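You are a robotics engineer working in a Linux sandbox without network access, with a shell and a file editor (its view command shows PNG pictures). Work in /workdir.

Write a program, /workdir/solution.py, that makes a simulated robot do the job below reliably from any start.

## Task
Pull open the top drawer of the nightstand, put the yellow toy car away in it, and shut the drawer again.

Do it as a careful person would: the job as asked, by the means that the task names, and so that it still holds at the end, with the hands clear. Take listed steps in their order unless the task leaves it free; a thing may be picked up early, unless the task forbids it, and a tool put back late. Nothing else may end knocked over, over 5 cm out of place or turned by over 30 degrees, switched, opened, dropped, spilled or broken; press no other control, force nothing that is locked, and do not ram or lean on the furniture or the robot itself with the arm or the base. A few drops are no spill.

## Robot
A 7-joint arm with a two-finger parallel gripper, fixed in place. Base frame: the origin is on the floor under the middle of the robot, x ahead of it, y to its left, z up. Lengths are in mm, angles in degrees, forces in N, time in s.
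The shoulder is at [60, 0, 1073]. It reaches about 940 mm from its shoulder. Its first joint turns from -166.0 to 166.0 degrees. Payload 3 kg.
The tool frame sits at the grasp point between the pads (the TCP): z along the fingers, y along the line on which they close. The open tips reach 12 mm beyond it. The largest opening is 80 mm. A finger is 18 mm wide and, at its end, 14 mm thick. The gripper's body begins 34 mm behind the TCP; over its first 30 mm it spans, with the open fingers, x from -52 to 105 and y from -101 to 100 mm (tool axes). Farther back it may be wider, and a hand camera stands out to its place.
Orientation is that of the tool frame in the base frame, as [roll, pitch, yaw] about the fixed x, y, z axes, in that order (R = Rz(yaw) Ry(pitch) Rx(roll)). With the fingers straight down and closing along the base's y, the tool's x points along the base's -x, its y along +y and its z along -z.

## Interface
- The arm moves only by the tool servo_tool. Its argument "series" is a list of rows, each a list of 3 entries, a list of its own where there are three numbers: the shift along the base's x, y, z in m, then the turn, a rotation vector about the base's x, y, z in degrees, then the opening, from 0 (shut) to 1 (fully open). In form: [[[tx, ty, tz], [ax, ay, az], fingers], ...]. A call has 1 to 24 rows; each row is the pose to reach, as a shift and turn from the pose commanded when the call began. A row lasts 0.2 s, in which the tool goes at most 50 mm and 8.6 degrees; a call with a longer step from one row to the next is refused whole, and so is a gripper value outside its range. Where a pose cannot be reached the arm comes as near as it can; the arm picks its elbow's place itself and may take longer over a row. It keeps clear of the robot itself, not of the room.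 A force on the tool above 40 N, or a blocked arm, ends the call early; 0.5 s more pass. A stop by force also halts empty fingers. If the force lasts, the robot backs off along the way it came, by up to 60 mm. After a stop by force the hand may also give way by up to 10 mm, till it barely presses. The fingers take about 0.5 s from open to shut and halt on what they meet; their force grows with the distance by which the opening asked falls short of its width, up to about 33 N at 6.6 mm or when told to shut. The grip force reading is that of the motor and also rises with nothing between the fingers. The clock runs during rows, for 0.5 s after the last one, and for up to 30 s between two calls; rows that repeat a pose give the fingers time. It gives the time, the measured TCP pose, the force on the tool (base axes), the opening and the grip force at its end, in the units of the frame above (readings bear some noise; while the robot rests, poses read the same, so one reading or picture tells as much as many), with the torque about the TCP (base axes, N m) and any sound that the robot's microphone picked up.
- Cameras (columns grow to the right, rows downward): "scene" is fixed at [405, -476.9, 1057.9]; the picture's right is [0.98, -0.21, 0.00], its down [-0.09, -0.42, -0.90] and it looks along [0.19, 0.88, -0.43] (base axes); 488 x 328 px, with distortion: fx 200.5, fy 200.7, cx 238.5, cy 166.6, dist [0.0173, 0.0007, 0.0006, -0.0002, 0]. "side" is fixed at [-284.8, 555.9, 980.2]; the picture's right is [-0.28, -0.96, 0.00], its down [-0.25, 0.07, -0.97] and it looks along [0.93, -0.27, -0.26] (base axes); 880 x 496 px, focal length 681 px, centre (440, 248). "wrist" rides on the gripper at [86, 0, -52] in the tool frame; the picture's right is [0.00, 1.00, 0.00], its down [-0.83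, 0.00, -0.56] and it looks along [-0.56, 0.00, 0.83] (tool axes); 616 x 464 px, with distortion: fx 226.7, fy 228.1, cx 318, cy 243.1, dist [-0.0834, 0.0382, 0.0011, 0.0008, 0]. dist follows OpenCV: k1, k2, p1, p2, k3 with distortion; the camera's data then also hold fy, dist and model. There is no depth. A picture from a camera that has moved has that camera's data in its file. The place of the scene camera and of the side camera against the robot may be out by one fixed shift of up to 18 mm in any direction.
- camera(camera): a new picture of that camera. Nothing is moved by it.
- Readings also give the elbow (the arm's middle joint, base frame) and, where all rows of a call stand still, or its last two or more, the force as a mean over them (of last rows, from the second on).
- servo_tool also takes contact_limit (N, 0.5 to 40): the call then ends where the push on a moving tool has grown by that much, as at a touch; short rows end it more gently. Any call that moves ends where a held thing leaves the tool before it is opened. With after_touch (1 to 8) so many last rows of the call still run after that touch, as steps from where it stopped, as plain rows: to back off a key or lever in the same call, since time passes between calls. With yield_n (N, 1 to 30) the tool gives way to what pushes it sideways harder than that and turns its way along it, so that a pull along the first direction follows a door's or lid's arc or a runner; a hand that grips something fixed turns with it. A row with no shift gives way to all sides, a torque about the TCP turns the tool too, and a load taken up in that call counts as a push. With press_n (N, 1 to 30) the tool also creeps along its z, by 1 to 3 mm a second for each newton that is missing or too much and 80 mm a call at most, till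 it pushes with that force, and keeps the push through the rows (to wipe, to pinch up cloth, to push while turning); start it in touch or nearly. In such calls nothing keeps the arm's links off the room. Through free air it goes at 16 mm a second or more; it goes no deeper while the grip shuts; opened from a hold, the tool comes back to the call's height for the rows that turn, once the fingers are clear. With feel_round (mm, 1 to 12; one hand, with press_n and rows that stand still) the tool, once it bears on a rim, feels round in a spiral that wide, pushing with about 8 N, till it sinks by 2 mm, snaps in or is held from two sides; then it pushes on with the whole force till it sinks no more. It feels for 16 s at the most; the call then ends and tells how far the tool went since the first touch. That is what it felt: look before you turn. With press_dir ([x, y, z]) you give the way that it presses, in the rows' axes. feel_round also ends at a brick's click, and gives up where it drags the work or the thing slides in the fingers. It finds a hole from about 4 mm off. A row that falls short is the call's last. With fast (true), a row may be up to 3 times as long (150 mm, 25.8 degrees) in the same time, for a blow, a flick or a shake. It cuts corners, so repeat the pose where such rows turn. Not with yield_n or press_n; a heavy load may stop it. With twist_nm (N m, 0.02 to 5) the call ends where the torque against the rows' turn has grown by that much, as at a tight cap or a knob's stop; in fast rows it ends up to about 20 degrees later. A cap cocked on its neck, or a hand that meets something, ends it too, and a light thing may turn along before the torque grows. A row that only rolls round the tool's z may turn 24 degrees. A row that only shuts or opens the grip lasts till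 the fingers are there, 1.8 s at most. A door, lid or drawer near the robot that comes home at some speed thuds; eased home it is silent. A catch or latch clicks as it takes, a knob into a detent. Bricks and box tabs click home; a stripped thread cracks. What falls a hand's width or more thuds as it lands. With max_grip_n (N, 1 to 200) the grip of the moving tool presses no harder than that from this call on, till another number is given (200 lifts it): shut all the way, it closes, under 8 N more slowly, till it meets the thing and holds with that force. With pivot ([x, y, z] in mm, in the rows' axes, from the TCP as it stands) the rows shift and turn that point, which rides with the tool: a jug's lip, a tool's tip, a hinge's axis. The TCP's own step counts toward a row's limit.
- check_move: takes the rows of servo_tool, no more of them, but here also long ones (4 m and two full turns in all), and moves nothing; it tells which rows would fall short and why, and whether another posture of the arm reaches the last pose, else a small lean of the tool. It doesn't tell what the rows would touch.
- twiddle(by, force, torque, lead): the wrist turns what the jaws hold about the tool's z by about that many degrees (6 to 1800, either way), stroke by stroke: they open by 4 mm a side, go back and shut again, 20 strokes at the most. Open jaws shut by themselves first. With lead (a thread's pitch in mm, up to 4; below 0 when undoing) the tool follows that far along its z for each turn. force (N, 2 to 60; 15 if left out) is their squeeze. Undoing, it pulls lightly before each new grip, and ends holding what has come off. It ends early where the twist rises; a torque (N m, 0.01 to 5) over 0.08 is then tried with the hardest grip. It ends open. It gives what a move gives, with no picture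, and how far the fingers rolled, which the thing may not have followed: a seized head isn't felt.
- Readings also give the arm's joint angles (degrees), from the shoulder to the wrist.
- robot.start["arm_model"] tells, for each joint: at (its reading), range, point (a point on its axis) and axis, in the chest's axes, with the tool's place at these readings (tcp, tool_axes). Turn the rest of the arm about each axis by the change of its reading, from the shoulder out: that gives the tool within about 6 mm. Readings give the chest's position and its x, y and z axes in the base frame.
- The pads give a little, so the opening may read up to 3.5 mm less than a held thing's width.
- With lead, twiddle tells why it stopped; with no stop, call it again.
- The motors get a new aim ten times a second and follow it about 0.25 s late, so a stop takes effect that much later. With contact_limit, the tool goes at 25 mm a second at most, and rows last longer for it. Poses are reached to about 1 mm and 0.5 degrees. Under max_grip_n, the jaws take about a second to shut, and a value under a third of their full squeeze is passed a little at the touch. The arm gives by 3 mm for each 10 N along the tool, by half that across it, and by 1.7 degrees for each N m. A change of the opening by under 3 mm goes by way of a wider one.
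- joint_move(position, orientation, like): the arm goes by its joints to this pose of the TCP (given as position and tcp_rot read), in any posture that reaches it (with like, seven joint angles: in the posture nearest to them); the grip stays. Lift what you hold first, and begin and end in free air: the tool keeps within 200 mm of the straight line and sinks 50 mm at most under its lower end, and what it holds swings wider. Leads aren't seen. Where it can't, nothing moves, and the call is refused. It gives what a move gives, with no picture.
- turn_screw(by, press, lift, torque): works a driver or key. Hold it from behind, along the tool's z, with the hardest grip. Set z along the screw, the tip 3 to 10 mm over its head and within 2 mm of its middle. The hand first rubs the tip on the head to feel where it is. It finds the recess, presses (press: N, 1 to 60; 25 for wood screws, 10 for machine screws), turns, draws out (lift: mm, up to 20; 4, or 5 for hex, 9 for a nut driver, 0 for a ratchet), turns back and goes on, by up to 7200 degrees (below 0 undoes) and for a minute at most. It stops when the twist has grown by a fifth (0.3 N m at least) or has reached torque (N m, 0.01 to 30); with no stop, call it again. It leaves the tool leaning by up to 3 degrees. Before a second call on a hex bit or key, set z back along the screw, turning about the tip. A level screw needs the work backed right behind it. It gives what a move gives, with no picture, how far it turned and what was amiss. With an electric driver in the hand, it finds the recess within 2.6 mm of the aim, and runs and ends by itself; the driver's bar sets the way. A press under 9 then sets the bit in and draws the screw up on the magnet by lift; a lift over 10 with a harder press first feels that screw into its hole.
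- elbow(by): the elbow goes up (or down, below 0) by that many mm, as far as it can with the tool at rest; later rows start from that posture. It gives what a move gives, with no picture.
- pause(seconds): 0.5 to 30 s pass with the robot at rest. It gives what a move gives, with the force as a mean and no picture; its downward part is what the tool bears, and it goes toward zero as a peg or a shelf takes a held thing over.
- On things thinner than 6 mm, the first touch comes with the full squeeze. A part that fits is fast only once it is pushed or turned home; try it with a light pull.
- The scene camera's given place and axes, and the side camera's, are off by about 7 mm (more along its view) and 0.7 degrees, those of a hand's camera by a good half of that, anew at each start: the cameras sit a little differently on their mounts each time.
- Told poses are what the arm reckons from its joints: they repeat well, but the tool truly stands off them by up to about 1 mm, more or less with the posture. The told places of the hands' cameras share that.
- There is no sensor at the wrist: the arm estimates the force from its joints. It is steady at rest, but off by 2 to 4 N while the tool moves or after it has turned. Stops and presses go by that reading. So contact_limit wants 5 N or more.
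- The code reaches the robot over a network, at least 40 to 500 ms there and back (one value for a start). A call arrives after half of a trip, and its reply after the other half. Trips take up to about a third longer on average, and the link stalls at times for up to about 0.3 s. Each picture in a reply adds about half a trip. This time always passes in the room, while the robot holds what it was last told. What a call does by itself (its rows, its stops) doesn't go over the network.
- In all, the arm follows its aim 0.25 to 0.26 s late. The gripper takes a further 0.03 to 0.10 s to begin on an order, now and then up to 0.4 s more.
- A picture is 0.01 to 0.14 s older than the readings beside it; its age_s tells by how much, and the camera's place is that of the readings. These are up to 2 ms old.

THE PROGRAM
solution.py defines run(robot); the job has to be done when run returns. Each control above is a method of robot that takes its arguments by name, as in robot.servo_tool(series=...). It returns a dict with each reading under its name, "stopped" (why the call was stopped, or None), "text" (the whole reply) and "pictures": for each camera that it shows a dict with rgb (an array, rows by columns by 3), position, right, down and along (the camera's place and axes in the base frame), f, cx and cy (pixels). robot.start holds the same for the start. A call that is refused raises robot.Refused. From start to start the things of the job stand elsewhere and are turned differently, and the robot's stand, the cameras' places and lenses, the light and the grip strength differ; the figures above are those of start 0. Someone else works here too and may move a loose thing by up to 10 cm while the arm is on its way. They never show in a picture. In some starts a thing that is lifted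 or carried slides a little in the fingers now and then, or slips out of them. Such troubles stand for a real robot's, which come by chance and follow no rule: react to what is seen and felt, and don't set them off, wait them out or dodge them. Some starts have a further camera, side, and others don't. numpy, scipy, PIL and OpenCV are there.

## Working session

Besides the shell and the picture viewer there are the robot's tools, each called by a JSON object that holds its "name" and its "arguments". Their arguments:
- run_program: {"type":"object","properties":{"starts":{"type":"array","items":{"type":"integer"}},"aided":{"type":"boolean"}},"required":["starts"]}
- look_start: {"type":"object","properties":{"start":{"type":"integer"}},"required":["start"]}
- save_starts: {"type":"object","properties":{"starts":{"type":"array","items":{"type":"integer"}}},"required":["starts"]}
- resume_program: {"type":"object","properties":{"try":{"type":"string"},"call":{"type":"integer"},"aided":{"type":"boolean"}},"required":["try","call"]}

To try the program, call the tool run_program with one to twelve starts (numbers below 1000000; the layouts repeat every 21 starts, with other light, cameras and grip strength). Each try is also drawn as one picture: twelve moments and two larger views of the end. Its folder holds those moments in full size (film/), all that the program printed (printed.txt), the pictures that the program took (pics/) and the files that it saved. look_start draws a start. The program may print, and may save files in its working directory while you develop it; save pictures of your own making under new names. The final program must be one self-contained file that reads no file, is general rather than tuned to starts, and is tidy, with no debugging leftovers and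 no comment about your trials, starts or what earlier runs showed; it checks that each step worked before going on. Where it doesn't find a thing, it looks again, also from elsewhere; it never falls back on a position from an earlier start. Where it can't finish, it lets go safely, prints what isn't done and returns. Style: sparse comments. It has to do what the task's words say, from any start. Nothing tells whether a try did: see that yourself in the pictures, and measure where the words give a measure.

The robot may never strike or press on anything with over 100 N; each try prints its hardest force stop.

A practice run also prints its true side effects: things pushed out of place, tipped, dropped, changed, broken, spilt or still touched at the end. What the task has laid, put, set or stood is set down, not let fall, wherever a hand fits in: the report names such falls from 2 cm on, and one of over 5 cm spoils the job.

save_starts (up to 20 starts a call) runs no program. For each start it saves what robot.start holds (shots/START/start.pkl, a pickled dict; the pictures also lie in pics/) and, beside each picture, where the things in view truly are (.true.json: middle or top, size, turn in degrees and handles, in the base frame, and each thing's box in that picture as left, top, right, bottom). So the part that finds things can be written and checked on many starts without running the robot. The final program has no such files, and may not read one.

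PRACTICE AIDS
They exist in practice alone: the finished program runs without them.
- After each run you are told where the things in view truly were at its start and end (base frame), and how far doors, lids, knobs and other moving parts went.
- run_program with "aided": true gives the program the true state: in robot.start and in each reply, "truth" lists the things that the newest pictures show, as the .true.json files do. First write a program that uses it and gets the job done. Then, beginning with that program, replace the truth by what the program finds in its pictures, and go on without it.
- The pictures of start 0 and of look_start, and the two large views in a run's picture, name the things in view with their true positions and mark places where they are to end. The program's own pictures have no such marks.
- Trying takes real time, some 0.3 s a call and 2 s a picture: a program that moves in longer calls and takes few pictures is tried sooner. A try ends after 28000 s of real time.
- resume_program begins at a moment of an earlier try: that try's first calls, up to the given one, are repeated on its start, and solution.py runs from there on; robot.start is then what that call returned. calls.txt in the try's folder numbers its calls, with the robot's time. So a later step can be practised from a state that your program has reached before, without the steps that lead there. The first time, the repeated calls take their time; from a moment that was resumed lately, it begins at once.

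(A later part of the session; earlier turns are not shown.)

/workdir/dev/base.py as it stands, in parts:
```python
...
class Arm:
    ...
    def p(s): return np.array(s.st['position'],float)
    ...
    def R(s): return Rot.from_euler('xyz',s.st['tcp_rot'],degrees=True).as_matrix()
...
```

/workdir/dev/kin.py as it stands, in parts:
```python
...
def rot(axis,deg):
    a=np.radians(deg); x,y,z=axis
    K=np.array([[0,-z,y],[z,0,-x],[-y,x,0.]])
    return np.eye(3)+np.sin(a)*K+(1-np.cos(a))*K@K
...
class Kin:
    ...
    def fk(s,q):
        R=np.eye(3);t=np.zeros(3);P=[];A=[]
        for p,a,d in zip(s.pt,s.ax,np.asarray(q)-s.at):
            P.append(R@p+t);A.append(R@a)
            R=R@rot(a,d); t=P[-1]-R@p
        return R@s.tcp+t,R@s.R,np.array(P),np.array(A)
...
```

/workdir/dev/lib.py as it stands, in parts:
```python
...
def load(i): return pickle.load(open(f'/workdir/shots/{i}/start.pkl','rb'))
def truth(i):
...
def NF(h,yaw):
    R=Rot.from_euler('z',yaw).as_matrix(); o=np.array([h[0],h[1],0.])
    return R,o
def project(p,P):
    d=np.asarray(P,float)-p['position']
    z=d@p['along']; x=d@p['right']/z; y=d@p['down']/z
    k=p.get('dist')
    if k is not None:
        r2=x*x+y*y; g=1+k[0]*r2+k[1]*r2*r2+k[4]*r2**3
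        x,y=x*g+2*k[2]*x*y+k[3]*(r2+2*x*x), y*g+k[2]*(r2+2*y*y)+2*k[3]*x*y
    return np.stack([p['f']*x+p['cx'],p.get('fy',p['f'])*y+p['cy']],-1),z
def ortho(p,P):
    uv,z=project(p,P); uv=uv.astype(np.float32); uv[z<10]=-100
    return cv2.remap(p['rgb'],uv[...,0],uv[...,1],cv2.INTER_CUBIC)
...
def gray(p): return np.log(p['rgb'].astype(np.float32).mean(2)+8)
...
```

View /workdir/dev/c.png

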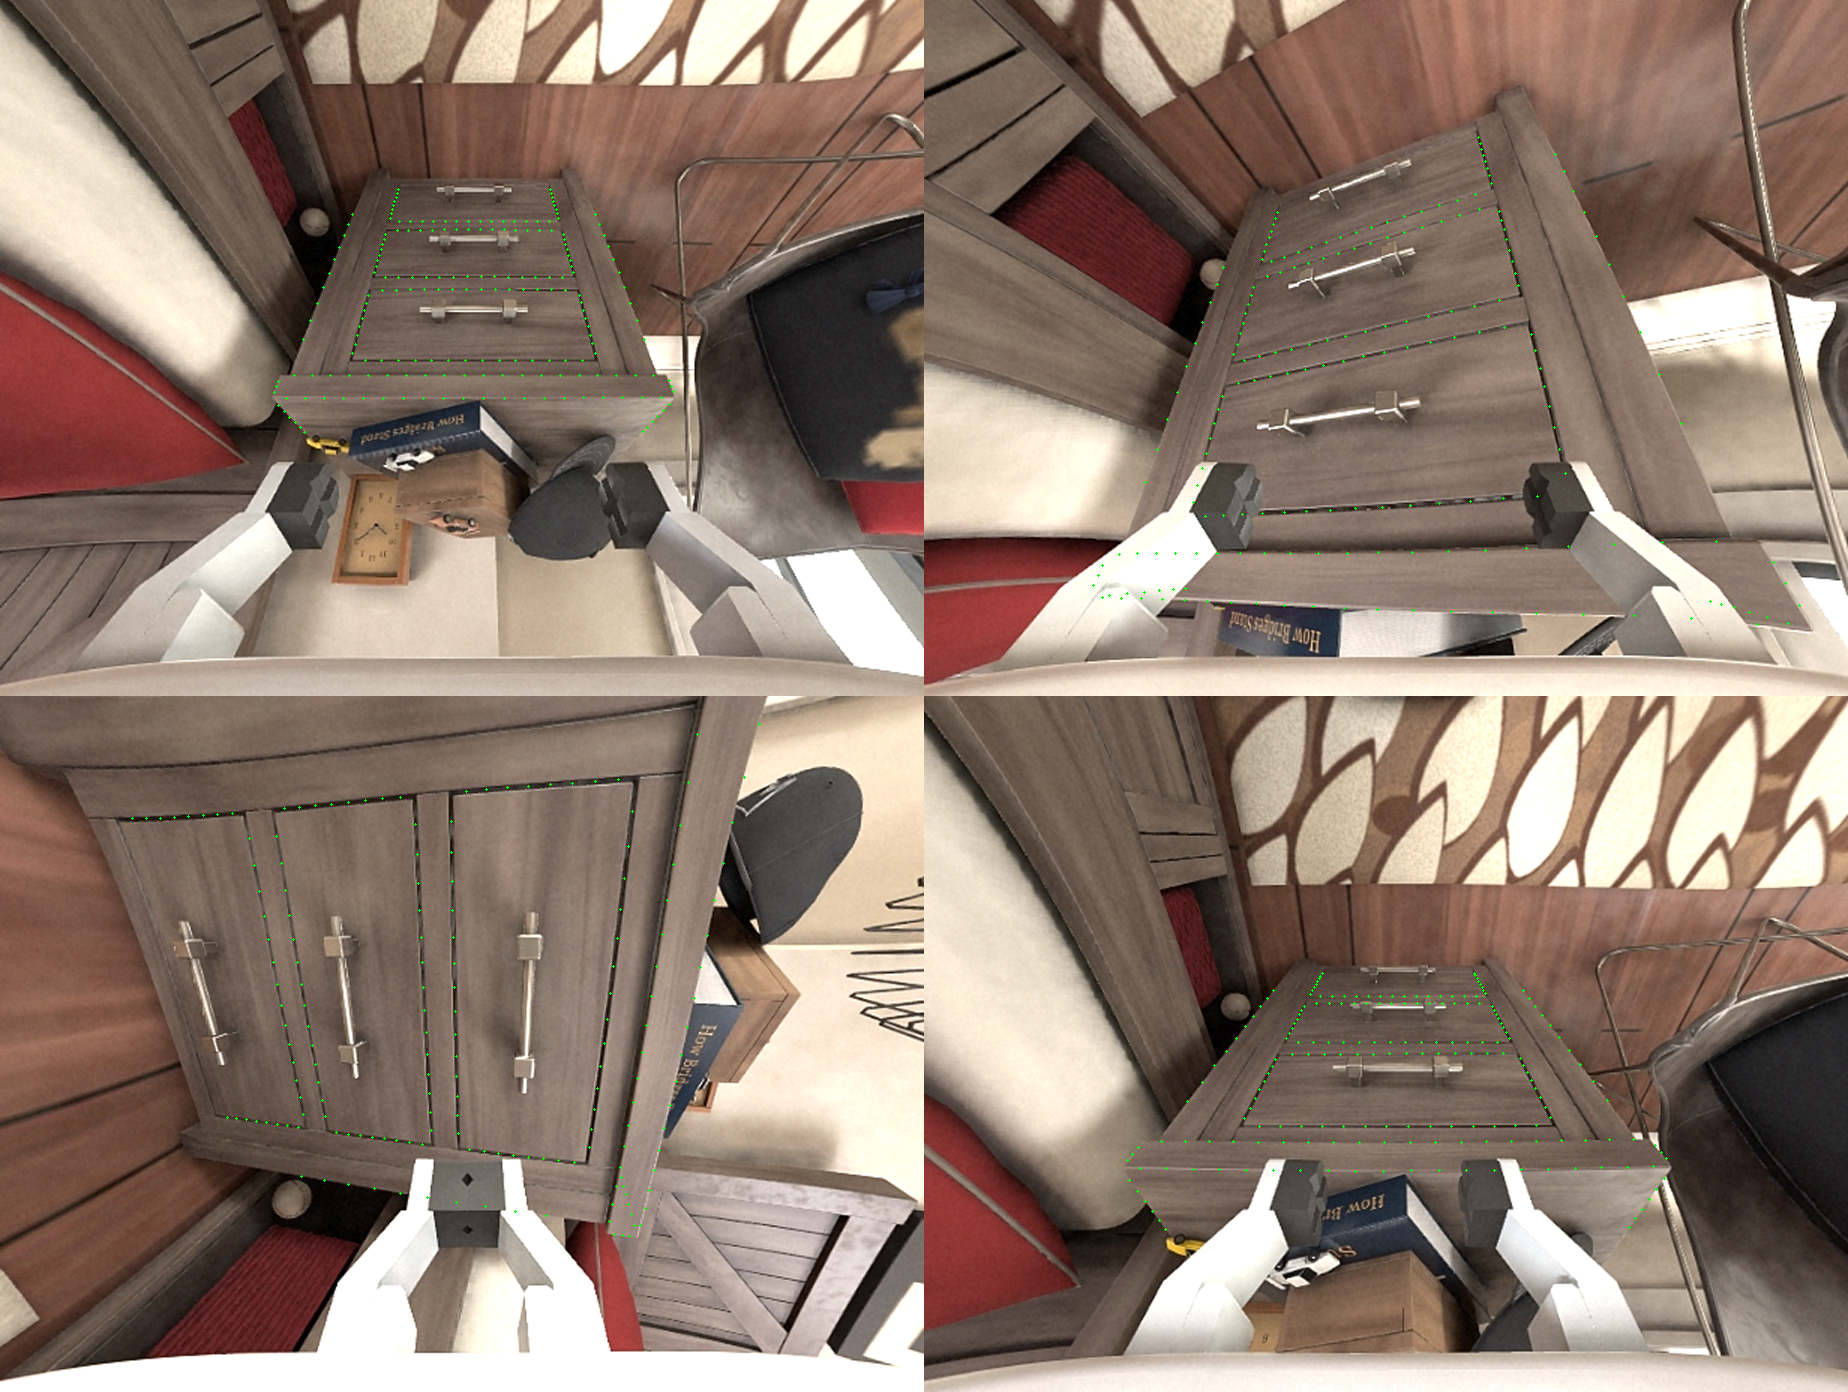

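```bash
cd /workdir && cat > dev/coarse.py <<'E'
from lib import *
import time,sys
GAPS=(619.7,465.1,431.1,280.1,246.5); BARS=(542,356,170); FRONT=28.3; HW=184.8
def sweep(p,dz=0,cell=3.,span=1100):
    G=gray(p); H=cv2.GaussianBlur(G,(0,0),.7)-cv2.GaussianBlur(G,(0,0),2.0)
    H=H/np.sqrt(cv2.GaussianBlur(H*H,(0,0),5)+0.008**2)
    H=np.clip(H,-2,2)
    g=np.arange(-span,span+1,cell*8); xs,ys=np.meshgrid(g,g); n=len(g)*8
    def stack(zs):
        acc=0
        for z in zs:
            uv,d=project(p,np.stack([xs,ys,xs*0+z+dz],-1)); uv[(d<50)|(np.abs(uv).max(-1)>3000)]=np.nan
            acc=acc+cv2.remap(H,np.nan_to_num(cv2.resize(uv.astype(np.float32),(n,n)),nan=-9),None,cv2.INTER_LINEAR)
        return acc/len(zs)
    org=-span-3.5*cell
    maps=np.dstack([stack(GAPS),stack(BARS),stack(np.r_[470:620:15,285:430:15,100:245:30])])
    us=np.arange(400,1000,cell); vs=np.arange(-800,800,cell)
    out=[]
    for yaw in np.arange(-180,180,1.):
        c,s=np.cos(np.radians(yaw)),np.sin(np.radians(yaw))
        M=np.array([[c,-s,(c*us[0]-s*vs[0]-org)/cell],[s,c,(s*us[0]+c*vs[0]-org)/cell]])
        m=cv2.warpAffine(maps,M,(len(us),len(vs)),flags=cv2.INTER_LINEAR|cv2.WARP_INVERSE_MAP)
        gap=-cv2.blur(m[...,0],(1,int(2*HW/cell))); bar=cv2.blur(m[...,1],(1,int(168/cell)))
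        k=round(HW/cell); side=-(np.roll(m[...,2],k,0)+np.roll(m[...,2],-k,0))/2
        sc=np.roll(gap+side*.7,-round(FRONT/cell),1)+bar*.7
        j,i=np.unravel_index(sc.argmax(),sc.shape)
        out.append((sc[j,i],c*us[i]-s*vs[j],s*us[i]+c*vs[j],yaw))
    return np.array(out)
if __name__=='__main__':
  for i in range(40):
    s=load(i);h,yaw,_=truth(i);yaw=np.degrees(yaw);t=time.time();line=f'{i:2d}'
    for c in ('wrist','scene','side'):
        o=np.vstack([sweep(s['pictures'][c],dz) for dz in ((0,) if c=='wrist' else (-14,0,14))])
        e=np.hypot(o[:,1]-h[0],o[:,2]-h[1]); good=(e<60)&(abs(o[:,3]-yaw)<6); far=(e>120)|(abs(o[:,3]-yaw)>20); b=o[:,0].argmax()
        line+=f' | {c} {o[b,0]:.2f} far {o[far,0].max():.2f} err {e[b]:4.0f} {o[b,3]-yaw:4.0f} {"  " if good[b] else "XX"}'
    print(line,round(time.time()-t,1),flush=True)
E
python3 dev/coarse.py
```

```text
 0 | wrist 1.69 far 1.37 err    7    2    | scene 2.05 far 1.98 err    7   -1    | side 1.50 far 1.50 err  236   33 XX 8.3
 1 | wrist 2.19 far 1.83 err    9   -1    | scene 1.31 far 1.18 err   11    1    | side 0.89 far 0.89 err  556   -1 XX 8.0
 2 | wrist 1.66 far 1.04 err    4    1    | scene 2.00 far 2.00 err  427   44 XX | side 2.16 far 2.16 err  452  -42 XX 7.7
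 3 | wrist 1.99 far 1.77 err    8    0    | scene 2.23 far 1.41 err   30    0    | side 2.24 far 2.24 err  467   25 XX 8.1
 4 | wrist 2.20 far 2.20 err  363  -35 XX | scene 1.60 far 1.44 err   11    1    | side 1.08 far 1.08 err  282   36 XX 8.3
 5 | wrist 2.13 far 0.98 err    3    2    | scene 2.33 far 1.34 err   12    2    | side 1.10 far 1.10 err  689    4 XX 8.2
 6 | wrist 1.99 far 1.70 err    4   -1    | scene 2.54 far 2.54 err  273  -91 XX | side 2.21 far 2.21 err  402  -36 XX 8.9
 7 | wrist 1.92 far 1.92 err  378  -41 XX | scene 1.85 far 1.78 err   12    2    | side 1.97 far 1.97 err  401  -36 XX 7.5
 8 | wrist 1.87 far 0.90 err   10    1    | scene 1.95 far 1.95 err  418   43 XX | side 1.36 far 1.36 err  280   30 XX 7.2
 9 | wrist 1.60 far 1.38 err   11    0    | scene 2.23 far 2.23 err  230  -99 XX | side 2.05 far 2.05 err  376  -42 XX 7.3
10 | wrist 1.95 far 1.39 err    7    2    | scene 1.70 far 1.56 err   11    2    | side 1.57 far 1.57 err  533  -40 XX 7.4
11 | wrist 2.11 far 1.48 err    7    1    | scene 2.43 far 1.53 err    2    1    | side 2.07 far 2.07 err  131  -36 XX 6.6
12 | wrist 1.72 far 1.16 err    5    3    | scene 2.13 far 2.13 err  263 -103 XX | side 1.55 far 1.55 err  545  -53 XX 6.6
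13 | wrist 1.55 far 1.31 err    2    2    | scene 2.17 far 1.65 err    9    1    | side 2.02 far 1.86 err   39    1    6.8
14 | wrist 1.72 far 1.06 err    5    0    | scene 2.07 far 2.07 err  388  -38 XX | side 0.91 far 0.91 err  380   15 XX 7.4
15 | wrist 2.15 far 1.04 err    4    0    | scene 1.78 far 1.78 err  259   28 XX | side 2.55 far 2.55 err  243  -31 XX 8.7
16 | wrist 1.60 far 1.45 err    5    1    | scene 2.24 far 1.81 err   23    1    | side 1.54 far 1.45 err   37    0    8.6
17 | wrist 2.15 far 1.83 err    5   -1    | scene 2.15 far 1.97 err   21    4    | side 0.97 far 0.97 err  345  -38 XX 7.7
18 | wrist 2.22 far 2.22 err  375  -33 XX | scene 1.76 far 1.69 err    9    1    | side 0.99 far 0.99 err  639    3 XX 9.1
19 | wrist 1.58 far 0.95 err   13    0    | scene 2.53 far 1.57 err   31   -1    | side 1.02 far 1.02 err  345   18 XX 8.1
20 | wrist 2.12 far 1.59 err    7    2    | scene 1.68 far 1.30 err   21    0    | side 1.95 far 1.95 err  305  -35 XX 7.8
21 | wrist 1.39 far 1.39 err  514  -44 XX | scene 2.11 far 2.11 err  270  -77 XX | side 1.84 far 1.84 err  403  -36 XX 7.5
22 | wrist 1.73 far 1.43 err    2    2    | scene 2.17 far 1.88 err   14    1    | side 1.45 far 1.45 err  254   40 XX 7.2
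23 | wrist 1.91 far 1.44 err    4   -1    | scene 2.50 far 1.97 err   25   -1    | side 1.19 far 1.19 err  397   17 XX 7.5
24 | wrist 1.64 far 1.05 err   42    1    | scene 1.59 far 1.59 err  228   37 XX | side 2.18 far 2.18 err  491   25 XX 6.8
25 | wrist 1.58 far 1.47 err    2   -1    | scene 1.73 far 1.73 err  461   38 XX | side 1.43 far 1.43 err  460   36 XX 6.3
26 | wrist 2.40 far 2.04 err   10    0    | scene 2.29 far 2.29 err  426  -35 XX | side 0.59 far 0.59 err 1701  185 XX 6.9
27 | wrist 1.59 far 1.56 err    3    2    | scene 2.64 far 1.58 err   11   -2    | side 0.89 far 0.89 err  676  -90 XX 7.7
28 | wrist 2.17 far 2.17 err  371  -42 XX | scene 2.09 far 2.09 err  441  -32 XX | side 1.47 far 0.91 err   21   -1    7.4
29 | wrist 2.14 far 1.00 err   11   -1    | scene 2.11 far 2.11 err  251  -73 XX | side 1.86 far 1.86 err  501   26 XX 6.5
30 | wrist 1.24 far 1.01 err   14    0    | scene 2.49 far 2.34 err   24   -1    | side 1.34 far 0.97 err   17   -1    7.5
31 | wrist 2.31 far 0.91 err    5    1    | scene 1.61 far 1.59 err   13    1    | side 1.57 far 1.57 err  338   25 XX 7.3
32 | wrist 1.59 far 0.96 err   23    2    | scene 1.85 far 1.73 err   16    1    | side 2.19 far 2.05 err   13    1    7.2
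33 | wrist 1.37 far 1.20 err    5   -2    | scene 2.53 far 2.53 err  303 -100 XX | side 2.38 far 2.38 err  419  -38 XX 6.9
34 | wrist 1.77 far 1.50 err    2   -1    | scene 2.17 far 1.90 err    7    1    | side 0.82 far 0.82 err  564   99 XX 6.3
35 | wrist 2.09 far 2.09 err  346  -42 XX | scene 2.39 far 1.95 err   26    1    | side 2.32 far 2.32 err  394  -36 XX 6.1
36 | wrist 1.69 far 1.43 err    6    2    | scene 2.40 far 1.82 err   37    1    | side 1.52 far 1.52 err  391  -34 XX 6.5
37 | wrist 1.89 far 1.33 err    6    2    | scene 2.61 far 2.61 err  308  -92 XX | side 2.00 far 2.00 err  302  -47 XX 6.5
38 | wrist 1.95 far 1.52 err    6    1    | scene 1.83 far 1.40 err   22    1    | side 1.86 far 1.86 err  356  -34 XX 7.0
39 | wrist 2.23 far 1.04 err    2   -1    | scene 1.89 far 1.89 err 1843  132 XX | side 1.35 far 1.35 err  551  -37 XX 7.8
```

```bash
cd /workdir && python3 - <<'E'
s=open('dev/coarse.py').read()
s=s.replace("""        sc=np.roll(gap+side*.7,-round(FRONT/cell),1)+bar*.7
""","""        f=lambda a:np.sqrt(np.maximum(a+.1,0))
        cu,cv=c*p['position'][0]+s*p['position'][1],c*p['position'][1]-s*p['position'][0]
        sc=np.roll(f(gap)*f(side),-round(FRONT/cell),1)*f(cv2.dilate(bar,np.ones((1,3))))
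        sc*=(us[None]-cu>80+.25*np.abs(vs[:,None]-cv))
""").replace("np.arange(-180,180,1.)","np.arange(-120,120,1.5)")
open('dev/coarse.py','w').write(s)
E
python3 dev/coarse.py | cut -c1-125
```

```text
 0 | wrist 0.61 far 0.26 err    9   -2    | scene 0.94 far 0.48 err    9   -2    | side 0.40 far 0.30 err   13    0    5.1
 1 | wrist 0.95 far 0.46 err   10    0    | scene 0.54 far 0.41 err   13    2    | side 0.34 far 0.34 err  975   88 XX 5.4
 2 | wrist 0.66 far 0.42 err   37    0    | scene 0.74 far 0.49 err   26    0    | side 0.74 far 0.51 err   19    0    5.1
 3 | wrist 0.95 far 0.56 err    8    0    | scene 1.13 far 0.37 err   30    0    | side 0.35 far 0.29 err   35    0    6.0
 4 | wrist 0.88 far 0.33 err    4    0    | scene 0.67 far 0.34 err   12    2    | side 0.31 far 0.26 err    7    0    5.4
 5 | wrist 0.90 far 0.35 err    2    3    | scene 1.20 far 0.35 err   27    0    | side 0.32 far 0.32 err  541  -69 XX 5.9
 6 | wrist 0.91 far 0.53 err    6   -2    | scene 0.99 far 0.32 err    8   -3    | side 0.69 far 0.46 err   32    0    7.5
 7 | wrist 0.79 far 0.38 err    6    0    | scene 0.67 far 0.55 err   13    2    | side 0.65 far 0.39 err   31    0    7.2
 8 | wrist 0.85 far 0.30 err    8    0    | scene 0.83 far 0.57 err   21    0    | side 0.29 far 0.26 err   78    0 XX 6.5
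 9 | wrist 1.03 far 0.50 err   11    0    | scene 1.08 far 0.40 err   18   -2    | side 0.63 far 0.52 err   17    0    6.3
10 | wrist 0.82 far 0.39 err    4    2    | scene 0.64 far 0.42 err    7    2    | side 0.53 far 0.32 err    6    0    6.1
11 | wrist 0.99 far 0.32 err    7    2    | scene 1.17 far 0.35 err    4    0    | side 0.50 far 0.29 err   59    0    6.6
12 | wrist 0.71 far 0.46 err    3    2    | scene 0.88 far 0.37 err   21    0    | side 0.47 far 0.47 err  455    0 XX 5.8
13 | wrist 0.71 far 0.32 err   10   -2    | scene 1.05 far 0.54 err   10    2    | side 0.88 far 0.33 err   38    0    5.8
14 | wrist 0.75 far 0.40 err    5    0    | scene 0.58 far 0.36 err   21    4    | side 0.26 far 0.26 err  193  -63 XX 5.3
15 | wrist 1.15 far 0.32 err    1    0    | scene 0.44 far 0.33 err   14   -3    | side 0.30 far 0.30 err 1026   93 XX 5.3
16 | wrist 0.53 far 0.53 err  525   16 XX | scene 1.10 far 0.44 err   24    0    | side 0.59 far 0.35 err   39    2    5.3
17 | wrist 0.82 far 0.31 err   27    2    | scene 0.86 far 0.38 err   18    4    | side 0.26 far 0.26 err  260   -2 XX 6.1
18 | wrist 0.61 far 0.37 err    8   -2    | scene 0.76 far 0.47 err    5    2    | side 0.33 far 0.33 err  639    3 XX 5.6
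19 | wrist 0.82 far 0.31 err   13    0    | scene 1.35 far 0.42 err   30    0    | side 0.26 far 0.26 err  391    0 XX 6.1
20 | wrist 1.06 far 0.50 err   12    0    | scene 0.63 far 0.43 err   21    0    | side 0.41 far 0.28 err   56    0    5.3
21 | wrist 0.57 far 0.37 err    5    0    | scene 0.64 far 0.47 err   28    2    | side 0.74 far 0.35 err   21    0    5.6
22 | wrist 0.75 far 0.43 err    1    2    | scene 0.95 far 0.47 err   17   -2    | side 0.43 far 0.31 err   19    0    5.0
23 | wrist 0.77 far 0.36 err    5   -2    | scene 1.27 far 0.39 err   25   -2    | side 0.37 far 0.37 err 1024  -92 XX 5.4
24 | wrist 0.71 far 0.32 err   40    2    | scene 0.55 far 0.32 err   17    3    | side 0.48 far 0.31 err   16    0    5.3
25 | wrist 0.75 far 0.64 err    4   -2    | scene 0.62 far 0.51 err   21    2    | side 0.35 far 0.30 err   28    2    5.2
26 | wrist 1.21 far 0.62 err   10    0    | scene 0.58 far 0.25 err   17    0    | side 0.17 far 0.17 err 1266   40 XX 5.5
27 | wrist 0.56 far 0.51 err    4    2    | scene 1.43 far 0.36 err   13   -2    | side 0.31 far 0.31 err 1061  -92 XX 5.3
28 | wrist 0.82 far 0.32 err    6    0    | scene 0.66 far 0.37 err   14    4    | side 0.45 far 0.30 err   21    0    4.9
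29 | wrist 1.11 far 0.29 err   11    0    | scene 0.63 far 0.45 err   17    0    | side 0.30 far 0.29 err   19   -2    5.3
30 | wrist 0.34 far 0.34 err  430   -9 XX | scene 1.35 far 0.31 err   22   -2    | side 0.46 far 0.35 err   13    0    5.4
31 | wrist 1.07 far 0.37 err    5    2    | scene 0.79 far 0.34 err   15    2    | side 0.40 far 0.40 err  421   -2 XX 5.7
32 | wrist 0.63 far 0.29 err   25    2    | scene 0.87 far 0.37 err    5    3    | side 0.98 far 0.39 err   15    2    5.7
33 | wrist 0.51 far 0.48 err    6    2    | scene 1.02 far 0.30 err   31    0    | side 0.76 far 0.36 err   33    0    5.5
34 | wrist 0.72 far 0.31 err    3    0    | scene 1.11 far 0.39 err    5    2    | side 0.29 far 0.29 err  564   99 XX 5.3
35 | wrist 0.91 far 0.32 err    3    0    | scene 1.15 far 0.67 err   27    2    | side 0.48 far 0.37 err   21    0    5.4
36 | wrist 0.76 far 0.27 err    3    2    | scene 1.20 far 0.38 err   16    0    | side 0.54 far 0.30 err   26    0    5.5
37 | wrist 1.20 far 0.50 err   10    0    | scene 0.82 far 0.66 err   29   -2    | side 0.77 far 0.50 err   10    0    5.3
38 | wrist 0.88 far 0.35 err    1    0    | scene 0.68 far 0.33 err   22    2    | side 0.34 far 0.31 err   47   -2    6.3
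39 | wrist 0.87 far 0.34 err    3   -2    | scene 0.56 far 0.41 err   19    0    | side 0.48 far 0.34 err   48    2    5.4
```

```bash
cd /workdir && cat >> dev/lib.py <<'E'
def ray(p,uv):
    K=np.array([[p['f'],0,p['cx']],[0,p.get('fy',p['f']),p['cy']],[0,0,1]])
    xy=cv2.undistortPoints(np.array(uv,float).reshape(-1,1,2),K,np.array(p.get('dist',np.zeros(5)),float)).reshape(-1,2)
    d=xy[:,:1]*p['right']+xy[:,1:]*p['down']+p['along']; return d/np.linalg.norm(d,axis=1)[:,None]
E
cat > dev/o2.py <<'E'
from lib import *
out=[]
def grid(im,xs,ys):
    for k,x in enumerate(xs):
        if abs(x%100)<1e-6: im[:,k]=im[:,k]*.7+np.array([0,76,0]); cv2.putText(im,str(int(x)),(k-14,12),0,0.35,(0,255,0))
    for k,y in enumerate(ys):
        if abs(y%100)<1e-6: im[k]=im[k]*.7+np.array([0,76,0]); cv2.putText(im,str(int(y)),(2,k+4),0,0.35,(0,255,0))
def view(i,c,ax,val,xs,ys,base=False):
    s=load(i);h,yaw,car=truth(i);R,o=NF(h,yaw)
    if base:R,o=np.eye(3),0
    a,b=np.meshgrid(xs,ys);k=a*0+val
    P=np.stack({'u':[k,a,b],'v':[a,k,b],'z':[b,a,k]}[ax],-1)@R.T+o
    im=np.clip(ortho(s['pictures'][c],P)[:,:,::-1]*1.5,0,255).astype(np.uint8).copy();grid(im,xs,ys)
    cv2.putText(im,f'{i} {c} {ax}={val}',(200,35),0,.6,(0,255,255),2); out.append(im)
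ar=lambda a,st,n:a+st*np.arange(n)*1.
view(14,'side','z',691,ar(200,-1,600),ar(480,-1,500))
view(7,'side','z',691,ar(200,-1,600),ar(480,-1,500))
view(18,'wrist','z',691,ar(100,-1,600),ar(480,-1,500))
view(19,'side','v',-480,ar(500,-2,600),ar(1400,-2,500))
view(6,'scene','u',400,ar(300,-2,600),ar(1400,-2,500))
view(6,'scene','u',-200,ar(300,-2,600),ar(1400,-2,500))
view(9,'scene','z',740,ar(300,-1,600),ar(300,-1,500),True)
view(5,'scene','u',0,ar(1100,-2,600),ar(1200,-2,500))
view(18,'wrist','z',900,ar(100,-2,600),ar(400,-2,500))
cv2.imwrite('dev/c.png',np.vstack([np.hstack(out[k:k+3]) for k in (0,3,6)]))
E
python3 dev/o2.py
```

```text
(no output)
```

View /workdir/dev/c.png

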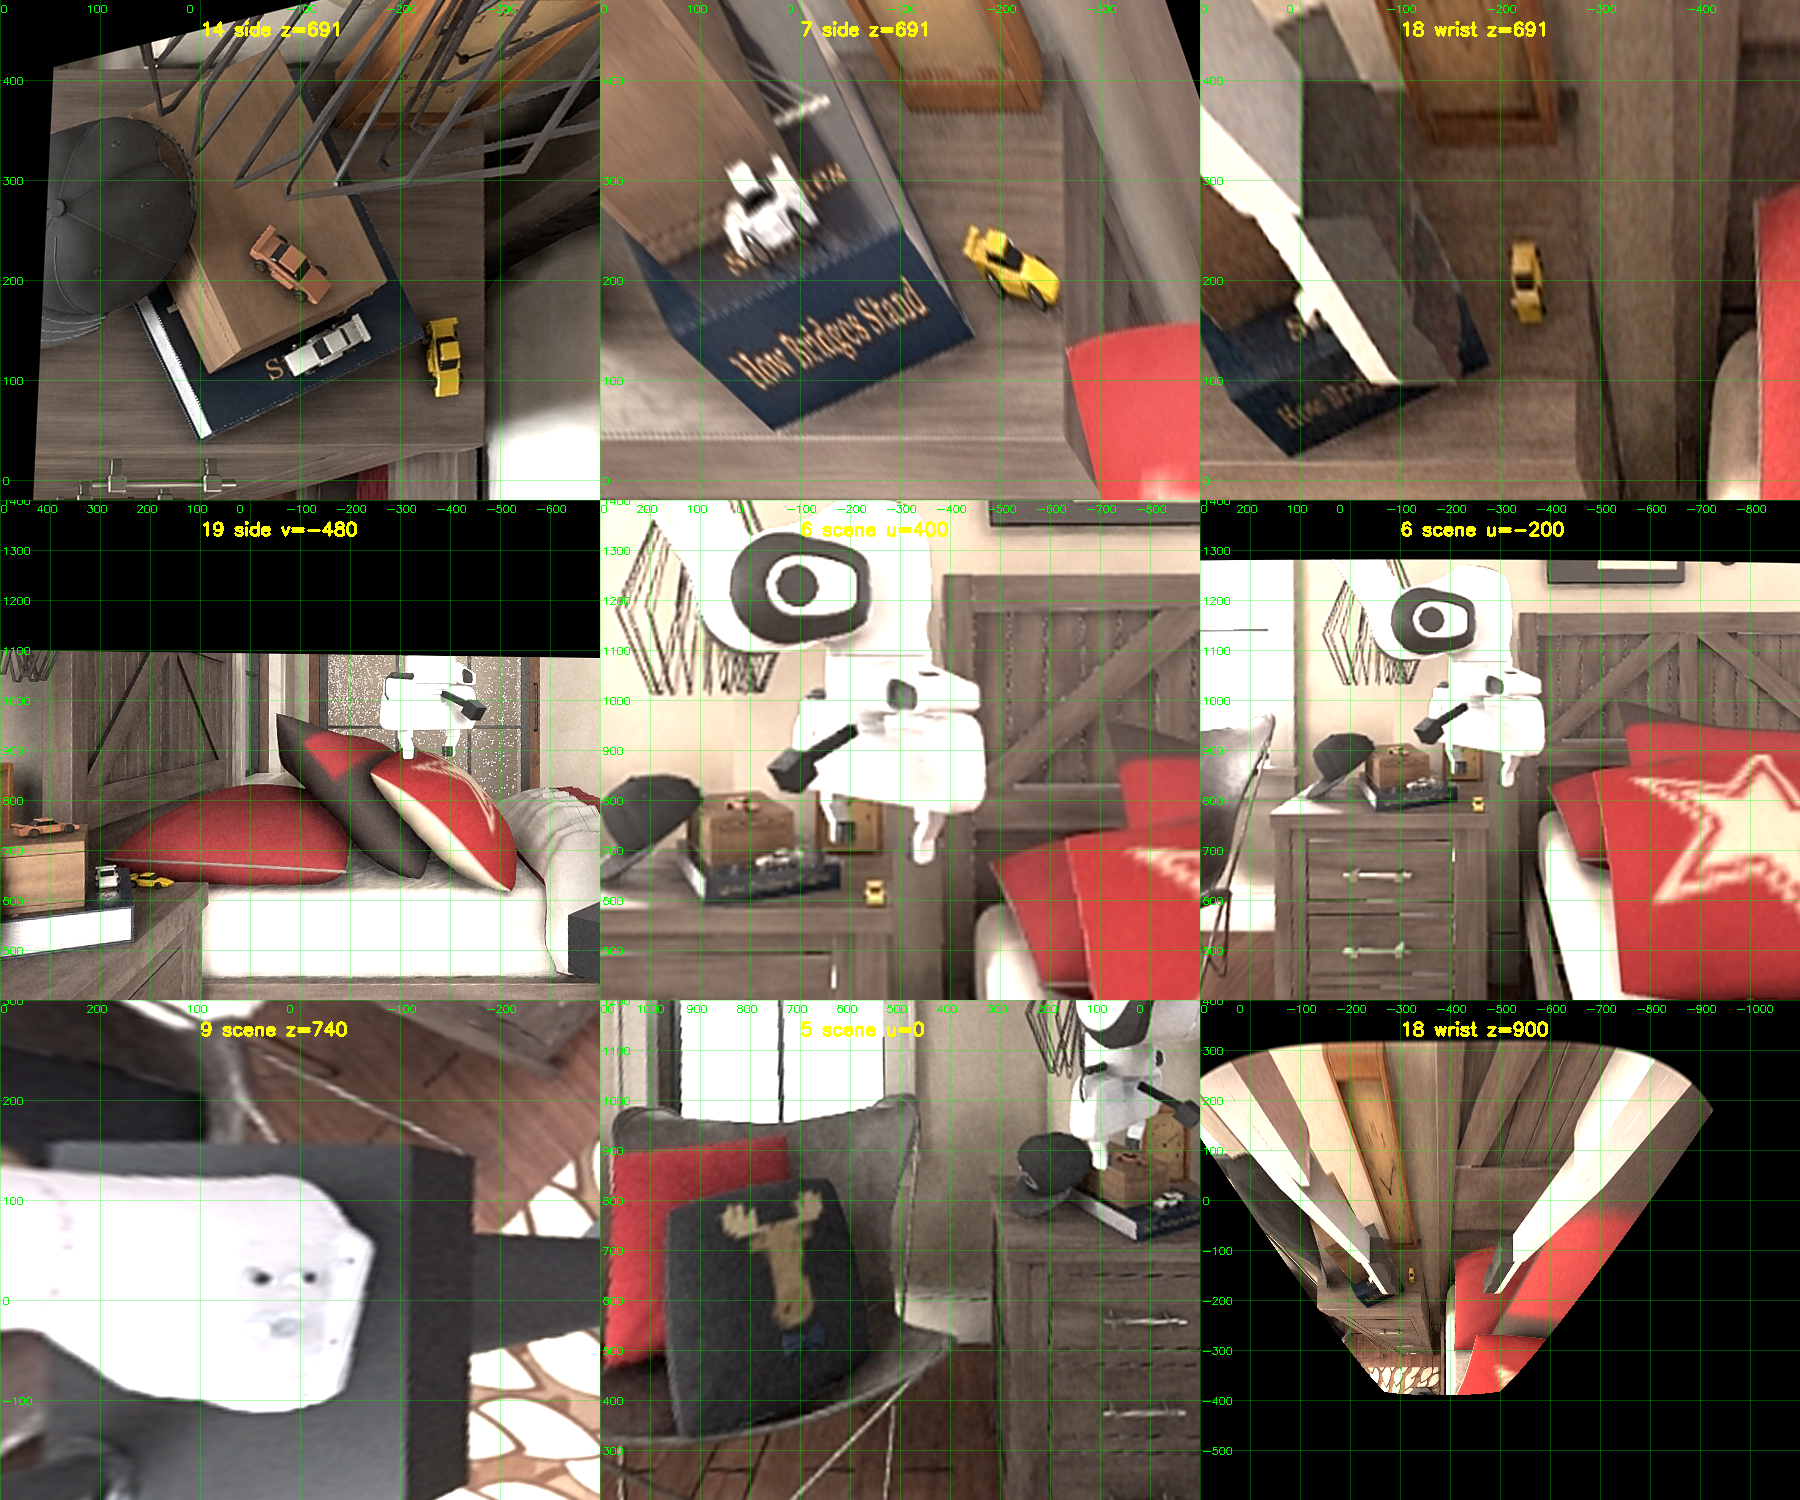

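```bash
cd /workdir && cat > dev/col.py <<'E'
from kin import *
def box(u,v,z,yaw=0): return [np.mean(u),np.mean(v),np.mean(z),np.ptp(u)/2,np.ptp(v)/2,np.ptp(z)/2,yaw]
def cbox(c,size,z,yaw): return [c[0],c[1],np.mean(z),size[0]/2,size[1]/2,np.ptp(z)/2,yaw]
ROOM=dict(stand=box((16.5,395),(-277,277),(0,691)),
 book=cbox((193,-33),(220,280),(691,735),-65),wbox=cbox((208,-4),(140,224),(735,814),-65),
 white=cbox((100,-93),(72,30),(735,755),118),orange=cbox((145,-28),(72,30),(814,834),-128),
 cap=box((50,320),(70,290),(691,880)),clock=box((338,395),(-265,-120),(691,890)),
 lamp=box((59,370),(-106,204),(1005,2000)),wall=box((380,900),(-2000,2000),(0,2000)),
 bed=box((-1700,400),(-1500,-385),(0,680)),pillows=box((-1700,400),(-1500,-435),(0,920)),
 chair=box((-350,400),(390,1200),(0,1000)))
B=np.array(list(ROOM.values()),float); NAMES=list(ROOM)
def sdf(P,B=B):
    d=P[:,None]-B[:,:3]; c,s=np.cos(np.radians(B[:,6])),np.sin(np.radians(B[:,6]))
    d=np.abs(np.stack([c*d[...,0]+s*d[...,1],c*d[...,1]-s*d[...,0],d[...,2]],-1))-B[:,3:6]
    return np.linalg.norm(np.maximum(d,0),axis=-1)+np.minimum(d.max(-1),0)
def hand(w):
    S=[]
    for y in np.linspace(-94,94,25):
        for x in (-13,13): S.append((x,y,-41,7.5))
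    for y in np.linspace(-77,77,9):
        for z in (-59,-78): S.append((0,y,z,26))
    for y in (-90,90):
        for x in (-14,14):
            for z in (-60,-75,-90): S.append((x,y,z,12))
    for y in (-7,7):
        for z in (-60,-80): S.append((-45,y,z,8))
    S+=[(88,0,-58,21),(60,0,-75,14)]
    for s in (-1,1):
        for x in (-6,6):
            for y,z in ((3,9),(11,9),(3,0),(11,0),(13,-10),(20,-24)): S.append((x,s*(w/2+y),z,3.3 if z>=0 else 5))
    return np.array(S,float)
def spheres(K,q,H):
    p,R,P,A=K.fk(q); z=R[:,2]
    side=np.cross(A[3],A[4])
    S=[np.r_[p-z*d,r] for d,r in ((135,50),(180,50),(240,55))]
    g=R@[-.707*1,-.707*0,0]
    S+=[np.r_[P[5],58],np.r_[P[5]-A[4]*80,62],np.r_[P[5]-A[4]*170,62],np.r_[P[5]-A[4]*260,65],np.r_[P[3],85]]
    return np.vstack([np.c_[H[:,:3]@R.T+p,H[:,3]],S]),p,R
E
cat > dev/g1.py <<'E'
from lib import *
from col import *
import sys
np.set_printoptions(precision=0,suppress=True,linewidth=200)
MARG=np.array([.5,3,5,6,8,8,8,10,10,10,10,10.])
for i in range(21):
    s=load(i);h,yaw,car=truth(i);K=Kin(s);N,o=NF(h,yaw)
    c=np.array(car['centre']);l=rot(Z,car['yaw'])@X;az=np.degrees(np.arctan2(c[1],c[0]-60))
    print(i,'car',(c-o)@N,round((car['yaw']-np.degrees(yaw)+90)%180-90),'r',round(np.hypot(c[0]-60,c[1])),'azN',round(az-np.degrees(yaw)),end=' ')
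    for mode in 'WL':
        a=l if mode=='W' else np.cross(Z,l); b=np.cross(Z,a); H=hand(46 if mode=='W' else 80)
        def res(q,info=False):
            S,p,R=spheres(K,q,H); d=(sdf((S[:,:3]-o)@N)-S[:,3:]-MARG)
            pad=p+R[:,2]*6-R[:,0]*4*R[2,0]-c
            al=np.degrees(np.arcsin(R[:,1]@a)); roll=np.degrees(np.arcsin(R[2,1])); pitch=np.degrees(np.arcsin(-R[2,2]))
            lim=20 if mode=='W' else 6
            if info: return f"{mode} al {al:3.0f} roll {roll:3.0f} pit {pitch:2.0f} off {pad@a:3.0f} {pad@b:3.0f} {pad[2]:3.0f} pen {d.min():.0f}"
            return np.r_[al*.25*(1 if mode=='W' else 3),roll*.4*(1 if mode=='W' else 3),R[0,2]*2,R[1,2]*2,pad@a*.15,max(0,abs(pad@a)-lim),pad@b,(pad[2]+2)*1,np.minimum(d.min(0),0)*4]
        best=None
        for q7 in (-180,-130,0,90):
            r=least_squares(res,[az,75,0,45,0,35,q7],bounds=(K.lo+.5,K.hi-.5),max_nfev=60)
            if best is None or r.cost<best.cost: best=r
        print('|',res(best.x,True),'c %.0f'%best.cost,end=' ')
    print(flush=True)
E
python3 dev/g1.py
```

```text
0 car [ 112. -254.  703.] 21 r 860 azN -16 | W al   1 roll   0 pit 50 off   1  -0  -2 pen 2 c 1 | L al   5 roll  -5 pit 53 off  -7  -3   2 pen -0 c 38 
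1 car [ 160. -251.  703.] -34 r 826 azN -13 | W al   0 roll  -2 pit 72 off   1   0  -2 pen -0 c 0 | L al  -3 roll  -2 pit 52 off   6  -1  -2 pen 0 c 7 
2 car [  44. -243.  703.] 19 r 773 azN -17 | W al  -0 roll  -0 pit 90 off   0  -0  -2 pen 3 c 0 | L al  -0 roll  -0 pit 90 off   0  -0  -2 pen 3 c 0 
3 car [  78. -261.  703.] -14 r 865 azN -13 | W al  -0 roll  -0 pit 59 off   1   0  -2 pen 2 c 1 | L al -28 roll -12 pit 48 off  -7 -12   6 pen -0 c 425 
4 car [ 166. -248.  703.] 24 r 831 azN -12 | W al   2 roll  -2 pit 60 off  -5   0  -2 pen 0 c 1 | L al  -1 roll  -1 pit 67 off   6   0  -1 pen -0 c 2 
5 car [  66. -250.  703.] 80 r 797 azN -24 | W al   0 roll  -0 pit 81 off  -0  -0  -2 pen 2 c 0 | L al   0 roll   0 pit 88 off  -0   0  -2 pen 3 c 0 
6 car [  62. -248.  703.] 2 r 845 azN -31 | W al  -0 roll  -0 pit 65 off   1  -0  -2 pen 2 c 0 | L al   3 roll  -3 pit 57 off  -6  -2  -0 pen -0 c 13 
7 car [ 157. -243.  703.] 73 r 848 azN -19 | W al  25 roll -12 pit 63 off   2  -2   3 pen -0 c 46 | L al  -3 roll  -2 pit 67 off  -9  -3   1 pen -0 c 20 
8 car [  55. -247.  703.] 67 r 784 azN -17 | W al  -0 roll  -0 pit 90 off   0   0  -2 pen 3 c 0 | L al  -0 roll  -0 pit nan off  -0  -0  -2 pen 2 c 0 
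9 car [ 155. -230.  703.] 12 r 876 azN -40 | W al -40 roll  -8 pit 57 off -21   1   4 pen -0 c 81 | L al  -8 roll  -6 pit 59 off  12   6   8 pen -0 c 131 
10 car [  98. -242.  703.] -63 r 776 azN -17 | W al  -0 roll   0 pit nan off   0  -0  -2 pen 3 c 0 | L al  -0 roll  -0 pit 90 off  -0  -0  -2 pen 3 c 0 
11 car [ 133. -249.  703.] 9 r 860 azN -15 | W al  -0 roll   0 pit 51 off   1  -0  -2 pen -0 c 1 | L al  17 roll  -7 pit 52 off  -6  -9   2 pen -0 c 172 
12 car [ 135. -240.  703.] 46 r 875 azN -37 | W al -37 roll  13 pit 46 off -21   5   4 pen -0 c 93 | L al  -1 roll   4 pit 56 off   9   3   7 pen -0 c 59 
13 car [ 130. -238.  703.] 11 r 794 azN -12 | W al  -1 roll   1 pit 82 off  -2  -0  -2 pen -0 c 0 | L al  -0 roll  -0 pit 87 off   0   0  -2 pen 3 c 0 
14 car [ 101. -230.  703.] 8 r 868 azN -20 | W al  -0 roll  -0 pit 48 off   2  -0  -2 pen 1 c 1 | L al -12 roll  11 pit 54 off  -9  -9   6 pen -0 c 200 
15 car [  46. -243.  703.] -16 r 837 azN -19 | W al  -0 roll  -0 pit 73 off   0  -0  -2 pen 2 c 0 | L al -11 roll  11 pit 66 off   3  -6  -0 pen 12 c 142 
16 car [  95. -224.  703.] 4 r 834 azN -38 | W al  -0 roll  -0 pit 69 off   0  -0  -2 pen 2 c 0 | L al   1 roll  -2 pit 71 off  -6  -1   1 pen -0 c 8 
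17 car [ 211. -245.  703.] 61 r 874 azN -11 | W al  12 roll  20 pit 54 off  23  -5   7 pen -0 c 105 | L al  -1 roll  -4 pit 56 off  -7  -1   2 pen -0 c 23 
18 car [ 184. -231.  703.] 5 r 845 azN -11 | W al   1 roll   3 pit 70 off  -6   0  -1 pen 0 c 2 | L al -10 roll  -8 pit 63 off   7   6   3 pen -0 c 111 
19 car [ 102. -245.  703.] -9 r 847 azN -16 | W al   1 roll   0 pit 62 off   2   0  -2 pen -0 c 1 | L al  18 roll  -8 pit 53 off  -5  -7   4 pen -0 c 189 
20 car [  60. -241.  703.] 38 r 833 azN -9 | W al   0 roll  -0 pit 67 off  -1   0  -2 pen 2 c 0 | L al   0 roll   1 pit 73 off   6   0  -1 pen -0 c 3 /workdir/dev/g1.py:15: RuntimeWarning: invalid value encountered in arcsin
  al=np.degrees(np.arcsin(R[:,1]@a)); roll=np.degrees(np.arcsin(R[2,1])); pitch=np.degrees(np.arcsin(-R[2,2]))
```

```bash
cd /workdir && cat > dev/y1.py <<'E'
from lib import *
np.set_printoptions(precision=2,suppress=True,linewidth=200)
for i in range(0,40):
    s=load(i);h,yaw,car=truth(i);N,o=NF(h,yaw);line=f'{i:2d}'
    for c in ('wrist',):
        p=s['pictures'][c];hsv=cv2.cvtColor(p['rgb'].astype(np.float32)/255,cv2.COLOR_RGB2HSV)
        def at(P,r,top):
            uv=project(p,np.array(P,float))[0].round().astype(int)
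            a=hsv[max(uv[1]-r,0):uv[1]+r,max(uv[0]-r,0):uv[0]+r].reshape(-1,3)
            if len(a)==0: return None
            b=p['rgb'][max(uv[1]-r,0):uv[1]+r,max(uv[0]-r,0):uv[0]+r].reshape(-1,3).astype(float)
            return np.median(a[np.argsort(b[:,2]-b[:,1])[:top]],0)
        line+=f" car {at(car['centre'],12,50)} clock {at(N@[352,-195,790]+o,6,60)} wood {at(N@[28,130,542]+o,4,64)} orange {at(N@[145,-28,828]+o,10,40)}"
    print(line)
E
python3 dev/y1.py
```

```text
 0 car [42.14  0.69  0.59] clock [31.84  0.49  0.39] wood [27.39  0.28  0.31] orange [21.22  0.52  0.53]
 1 car [40.25  0.74  0.43] clock [22.97  0.24  0.4 ] wood [20.    0.25  0.29] orange [17.57  0.44  0.42]
 2 car [44.03  0.71  0.68] clock [30.    0.47  0.33] wood [22.86  0.26  0.32] orange [19.21  0.43  0.58]
 3 car [43.03  0.63  0.71] clock [31.96  0.45  0.39] wood [26.09  0.24  0.37] orange [25.28  0.57  0.55]
 4 car [35.    0.6   0.61] clock [28.    0.54  0.45] wood [24.19  0.36  0.36] orange [24.78  0.47  0.4 ]
 5 car [35.58  0.22  0.77] clock [35.68  0.18  0.77] wood [24.55  0.27  0.31] orange [20.69  0.49  0.47]
 6 car [42.02  0.75  0.68] clock [26.09  0.1   0.84] wood None orange None
 7 car [43.4   0.74  0.63] clock [31.25  0.43  0.45] wood [24.    0.25  0.31] orange [20.73  0.43  0.52]
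 8 car [42.56  0.76  0.58] clock [31.2   0.54  0.34] wood [26.    0.35  0.31] orange [22.19  0.47  0.59]
 9 car [41.01  0.67  0.45] clock [30.    0.43  0.38] wood [21.18  0.25  0.27] orange [41.43  0.03  0.73]
10 car [44.06  0.75  0.59] clock [213.33   0.05   0.63] wood [23.33  0.23  0.3 ] orange [25.19  0.46  0.31]
11 car [42.3   0.77  0.52] clock [30.    0.05  0.59] wood [22.48  0.25  0.3 ] orange [18.37  0.36  0.43]
12 car [41.74  0.67  0.41] clock [28.84  0.37  0.34] wood [22.5   0.23  0.28] orange [19.25  0.46  0.45]
13 car [41.88  0.68  0.79] clock [30.83  0.44  0.63] wood [24.    0.27  0.42] orange [19.76  0.47  0.69]
14 car [46.61  0.77  0.6 ] clock [29.09  0.56  0.34] wood [25.98  0.19  0.3 ] orange [21.98  0.37  0.55]
15 car [45.26  0.74  0.59] clock [33.33  0.41  0.36] wood [28.    0.22  0.28] orange [21.38  0.4   0.41]
16 car [44.67  0.67  0.59] clock [31.91  0.4   0.45] wood [20.    0.19  0.32] orange [18.67  0.43  0.43]
17 car [38.68  0.78  0.44] clock [30.6   0.53  0.36] wood [25.45  0.33  0.35] orange [21.08  0.48  0.44]
18 car [36.    0.68  0.43] clock [28.98  0.53  0.44] wood [25.26  0.36  0.4 ] orange [30.91  0.18  0.76]
19 car [42.24  0.77  0.57] clock [30.41  0.46  0.31] wood None orange None
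20 car [41.54  0.67  0.56] clock [32.31  0.49  0.5 ] wood [28.89  0.31  0.35] orange [21.26  0.5   0.49]
21 car [32.52  0.6   0.19] clock [31.76  0.07  0.99] wood [22.22  0.32  0.33] orange None
22 car [44.24  0.75  0.65] clock [25.    0.09  0.56] wood [24.35  0.23  0.33] orange [23.08  0.08  0.54]
23 car [45.17  0.75  0.69] clock [37.5   0.09  0.65] wood [28.57  0.25  0.35] orange [21.72  0.42  0.55]
24 car [43.31  0.62  0.42] clock [105.     0.03   0.95] wood [27.    0.25  0.29] orange [22.86  0.4   0.37]
25 car [41.72  0.53  0.5 ] clock [31.91  0.42  0.42] wood [22.92  0.2   0.33] orange [19.2   0.43  0.47]
26 car [39.19  0.72  0.67] clock [21.43  0.19  0.56] wood [21.29  0.3   0.39] orange [20.53  0.2   0.71]
27 car [43.58  0.72  0.54] clock [26.08  0.44  0.29] wood [26.25  0.27  0.25] orange [20.    0.47  0.42]
28 car [42.96  0.72  0.42] clock [33.12  0.37  0.35] wood [18.46  0.14  0.33] orange [18.75  0.36  0.48]
29 car [41.96  0.76  0.67] clock [30.    0.52  0.41] wood [26.36  0.32  0.4 ] orange [20.25  0.48  0.66]
30 car [31.48  0.33  0.34] clock [30.    0.05  0.8 ] wood [23.33  0.28  0.25] orange [36.    0.06  0.76]
31 car [41.63  0.73  0.57] clock [30.61  0.49  0.39] wood [25.71  0.3   0.29] orange [20.    0.47  0.45]
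32 car [42.69  0.75  0.58] clock [35.28  0.16  0.64] wood [28.28  0.28  0.33] orange [22.13  0.4   0.58]
33 car [42.18  0.69  0.38] clock [31.5   0.48  0.35] wood [27.27  0.25  0.35] orange [20.55  0.5   0.6 ]
34 car [39.79  0.69  0.5 ] clock [27.85  0.12  0.66] wood [22.97  0.27  0.35] orange [20.    0.41  0.51]
35 car [44.93  0.78  0.55] clock [32.37  0.44  0.35] wood [27.69  0.24  0.25] orange [20.84  0.47  0.42]
36 car [44.65  0.8   0.63] clock [36.92  0.08  0.64] wood [25.9   0.26  0.3 ] orange [38.57  0.08  0.65]
37 car [42.44  0.73  0.62] clock [30.    0.47  0.44] wood [23.48  0.27  0.32] orange [21.43  0.15  0.4 ]
38 car [58.7   0.08  0.78] clock [34.8   0.41  0.49] wood [30.    0.21  0.32] orange [20.87  0.45  0.39]
39 car [36.69  0.73  0.45] clock [29.5   0.56  0.4 ] wood [26.78  0.4   0.34] orange [20.29  0.54  0.5 ]
```

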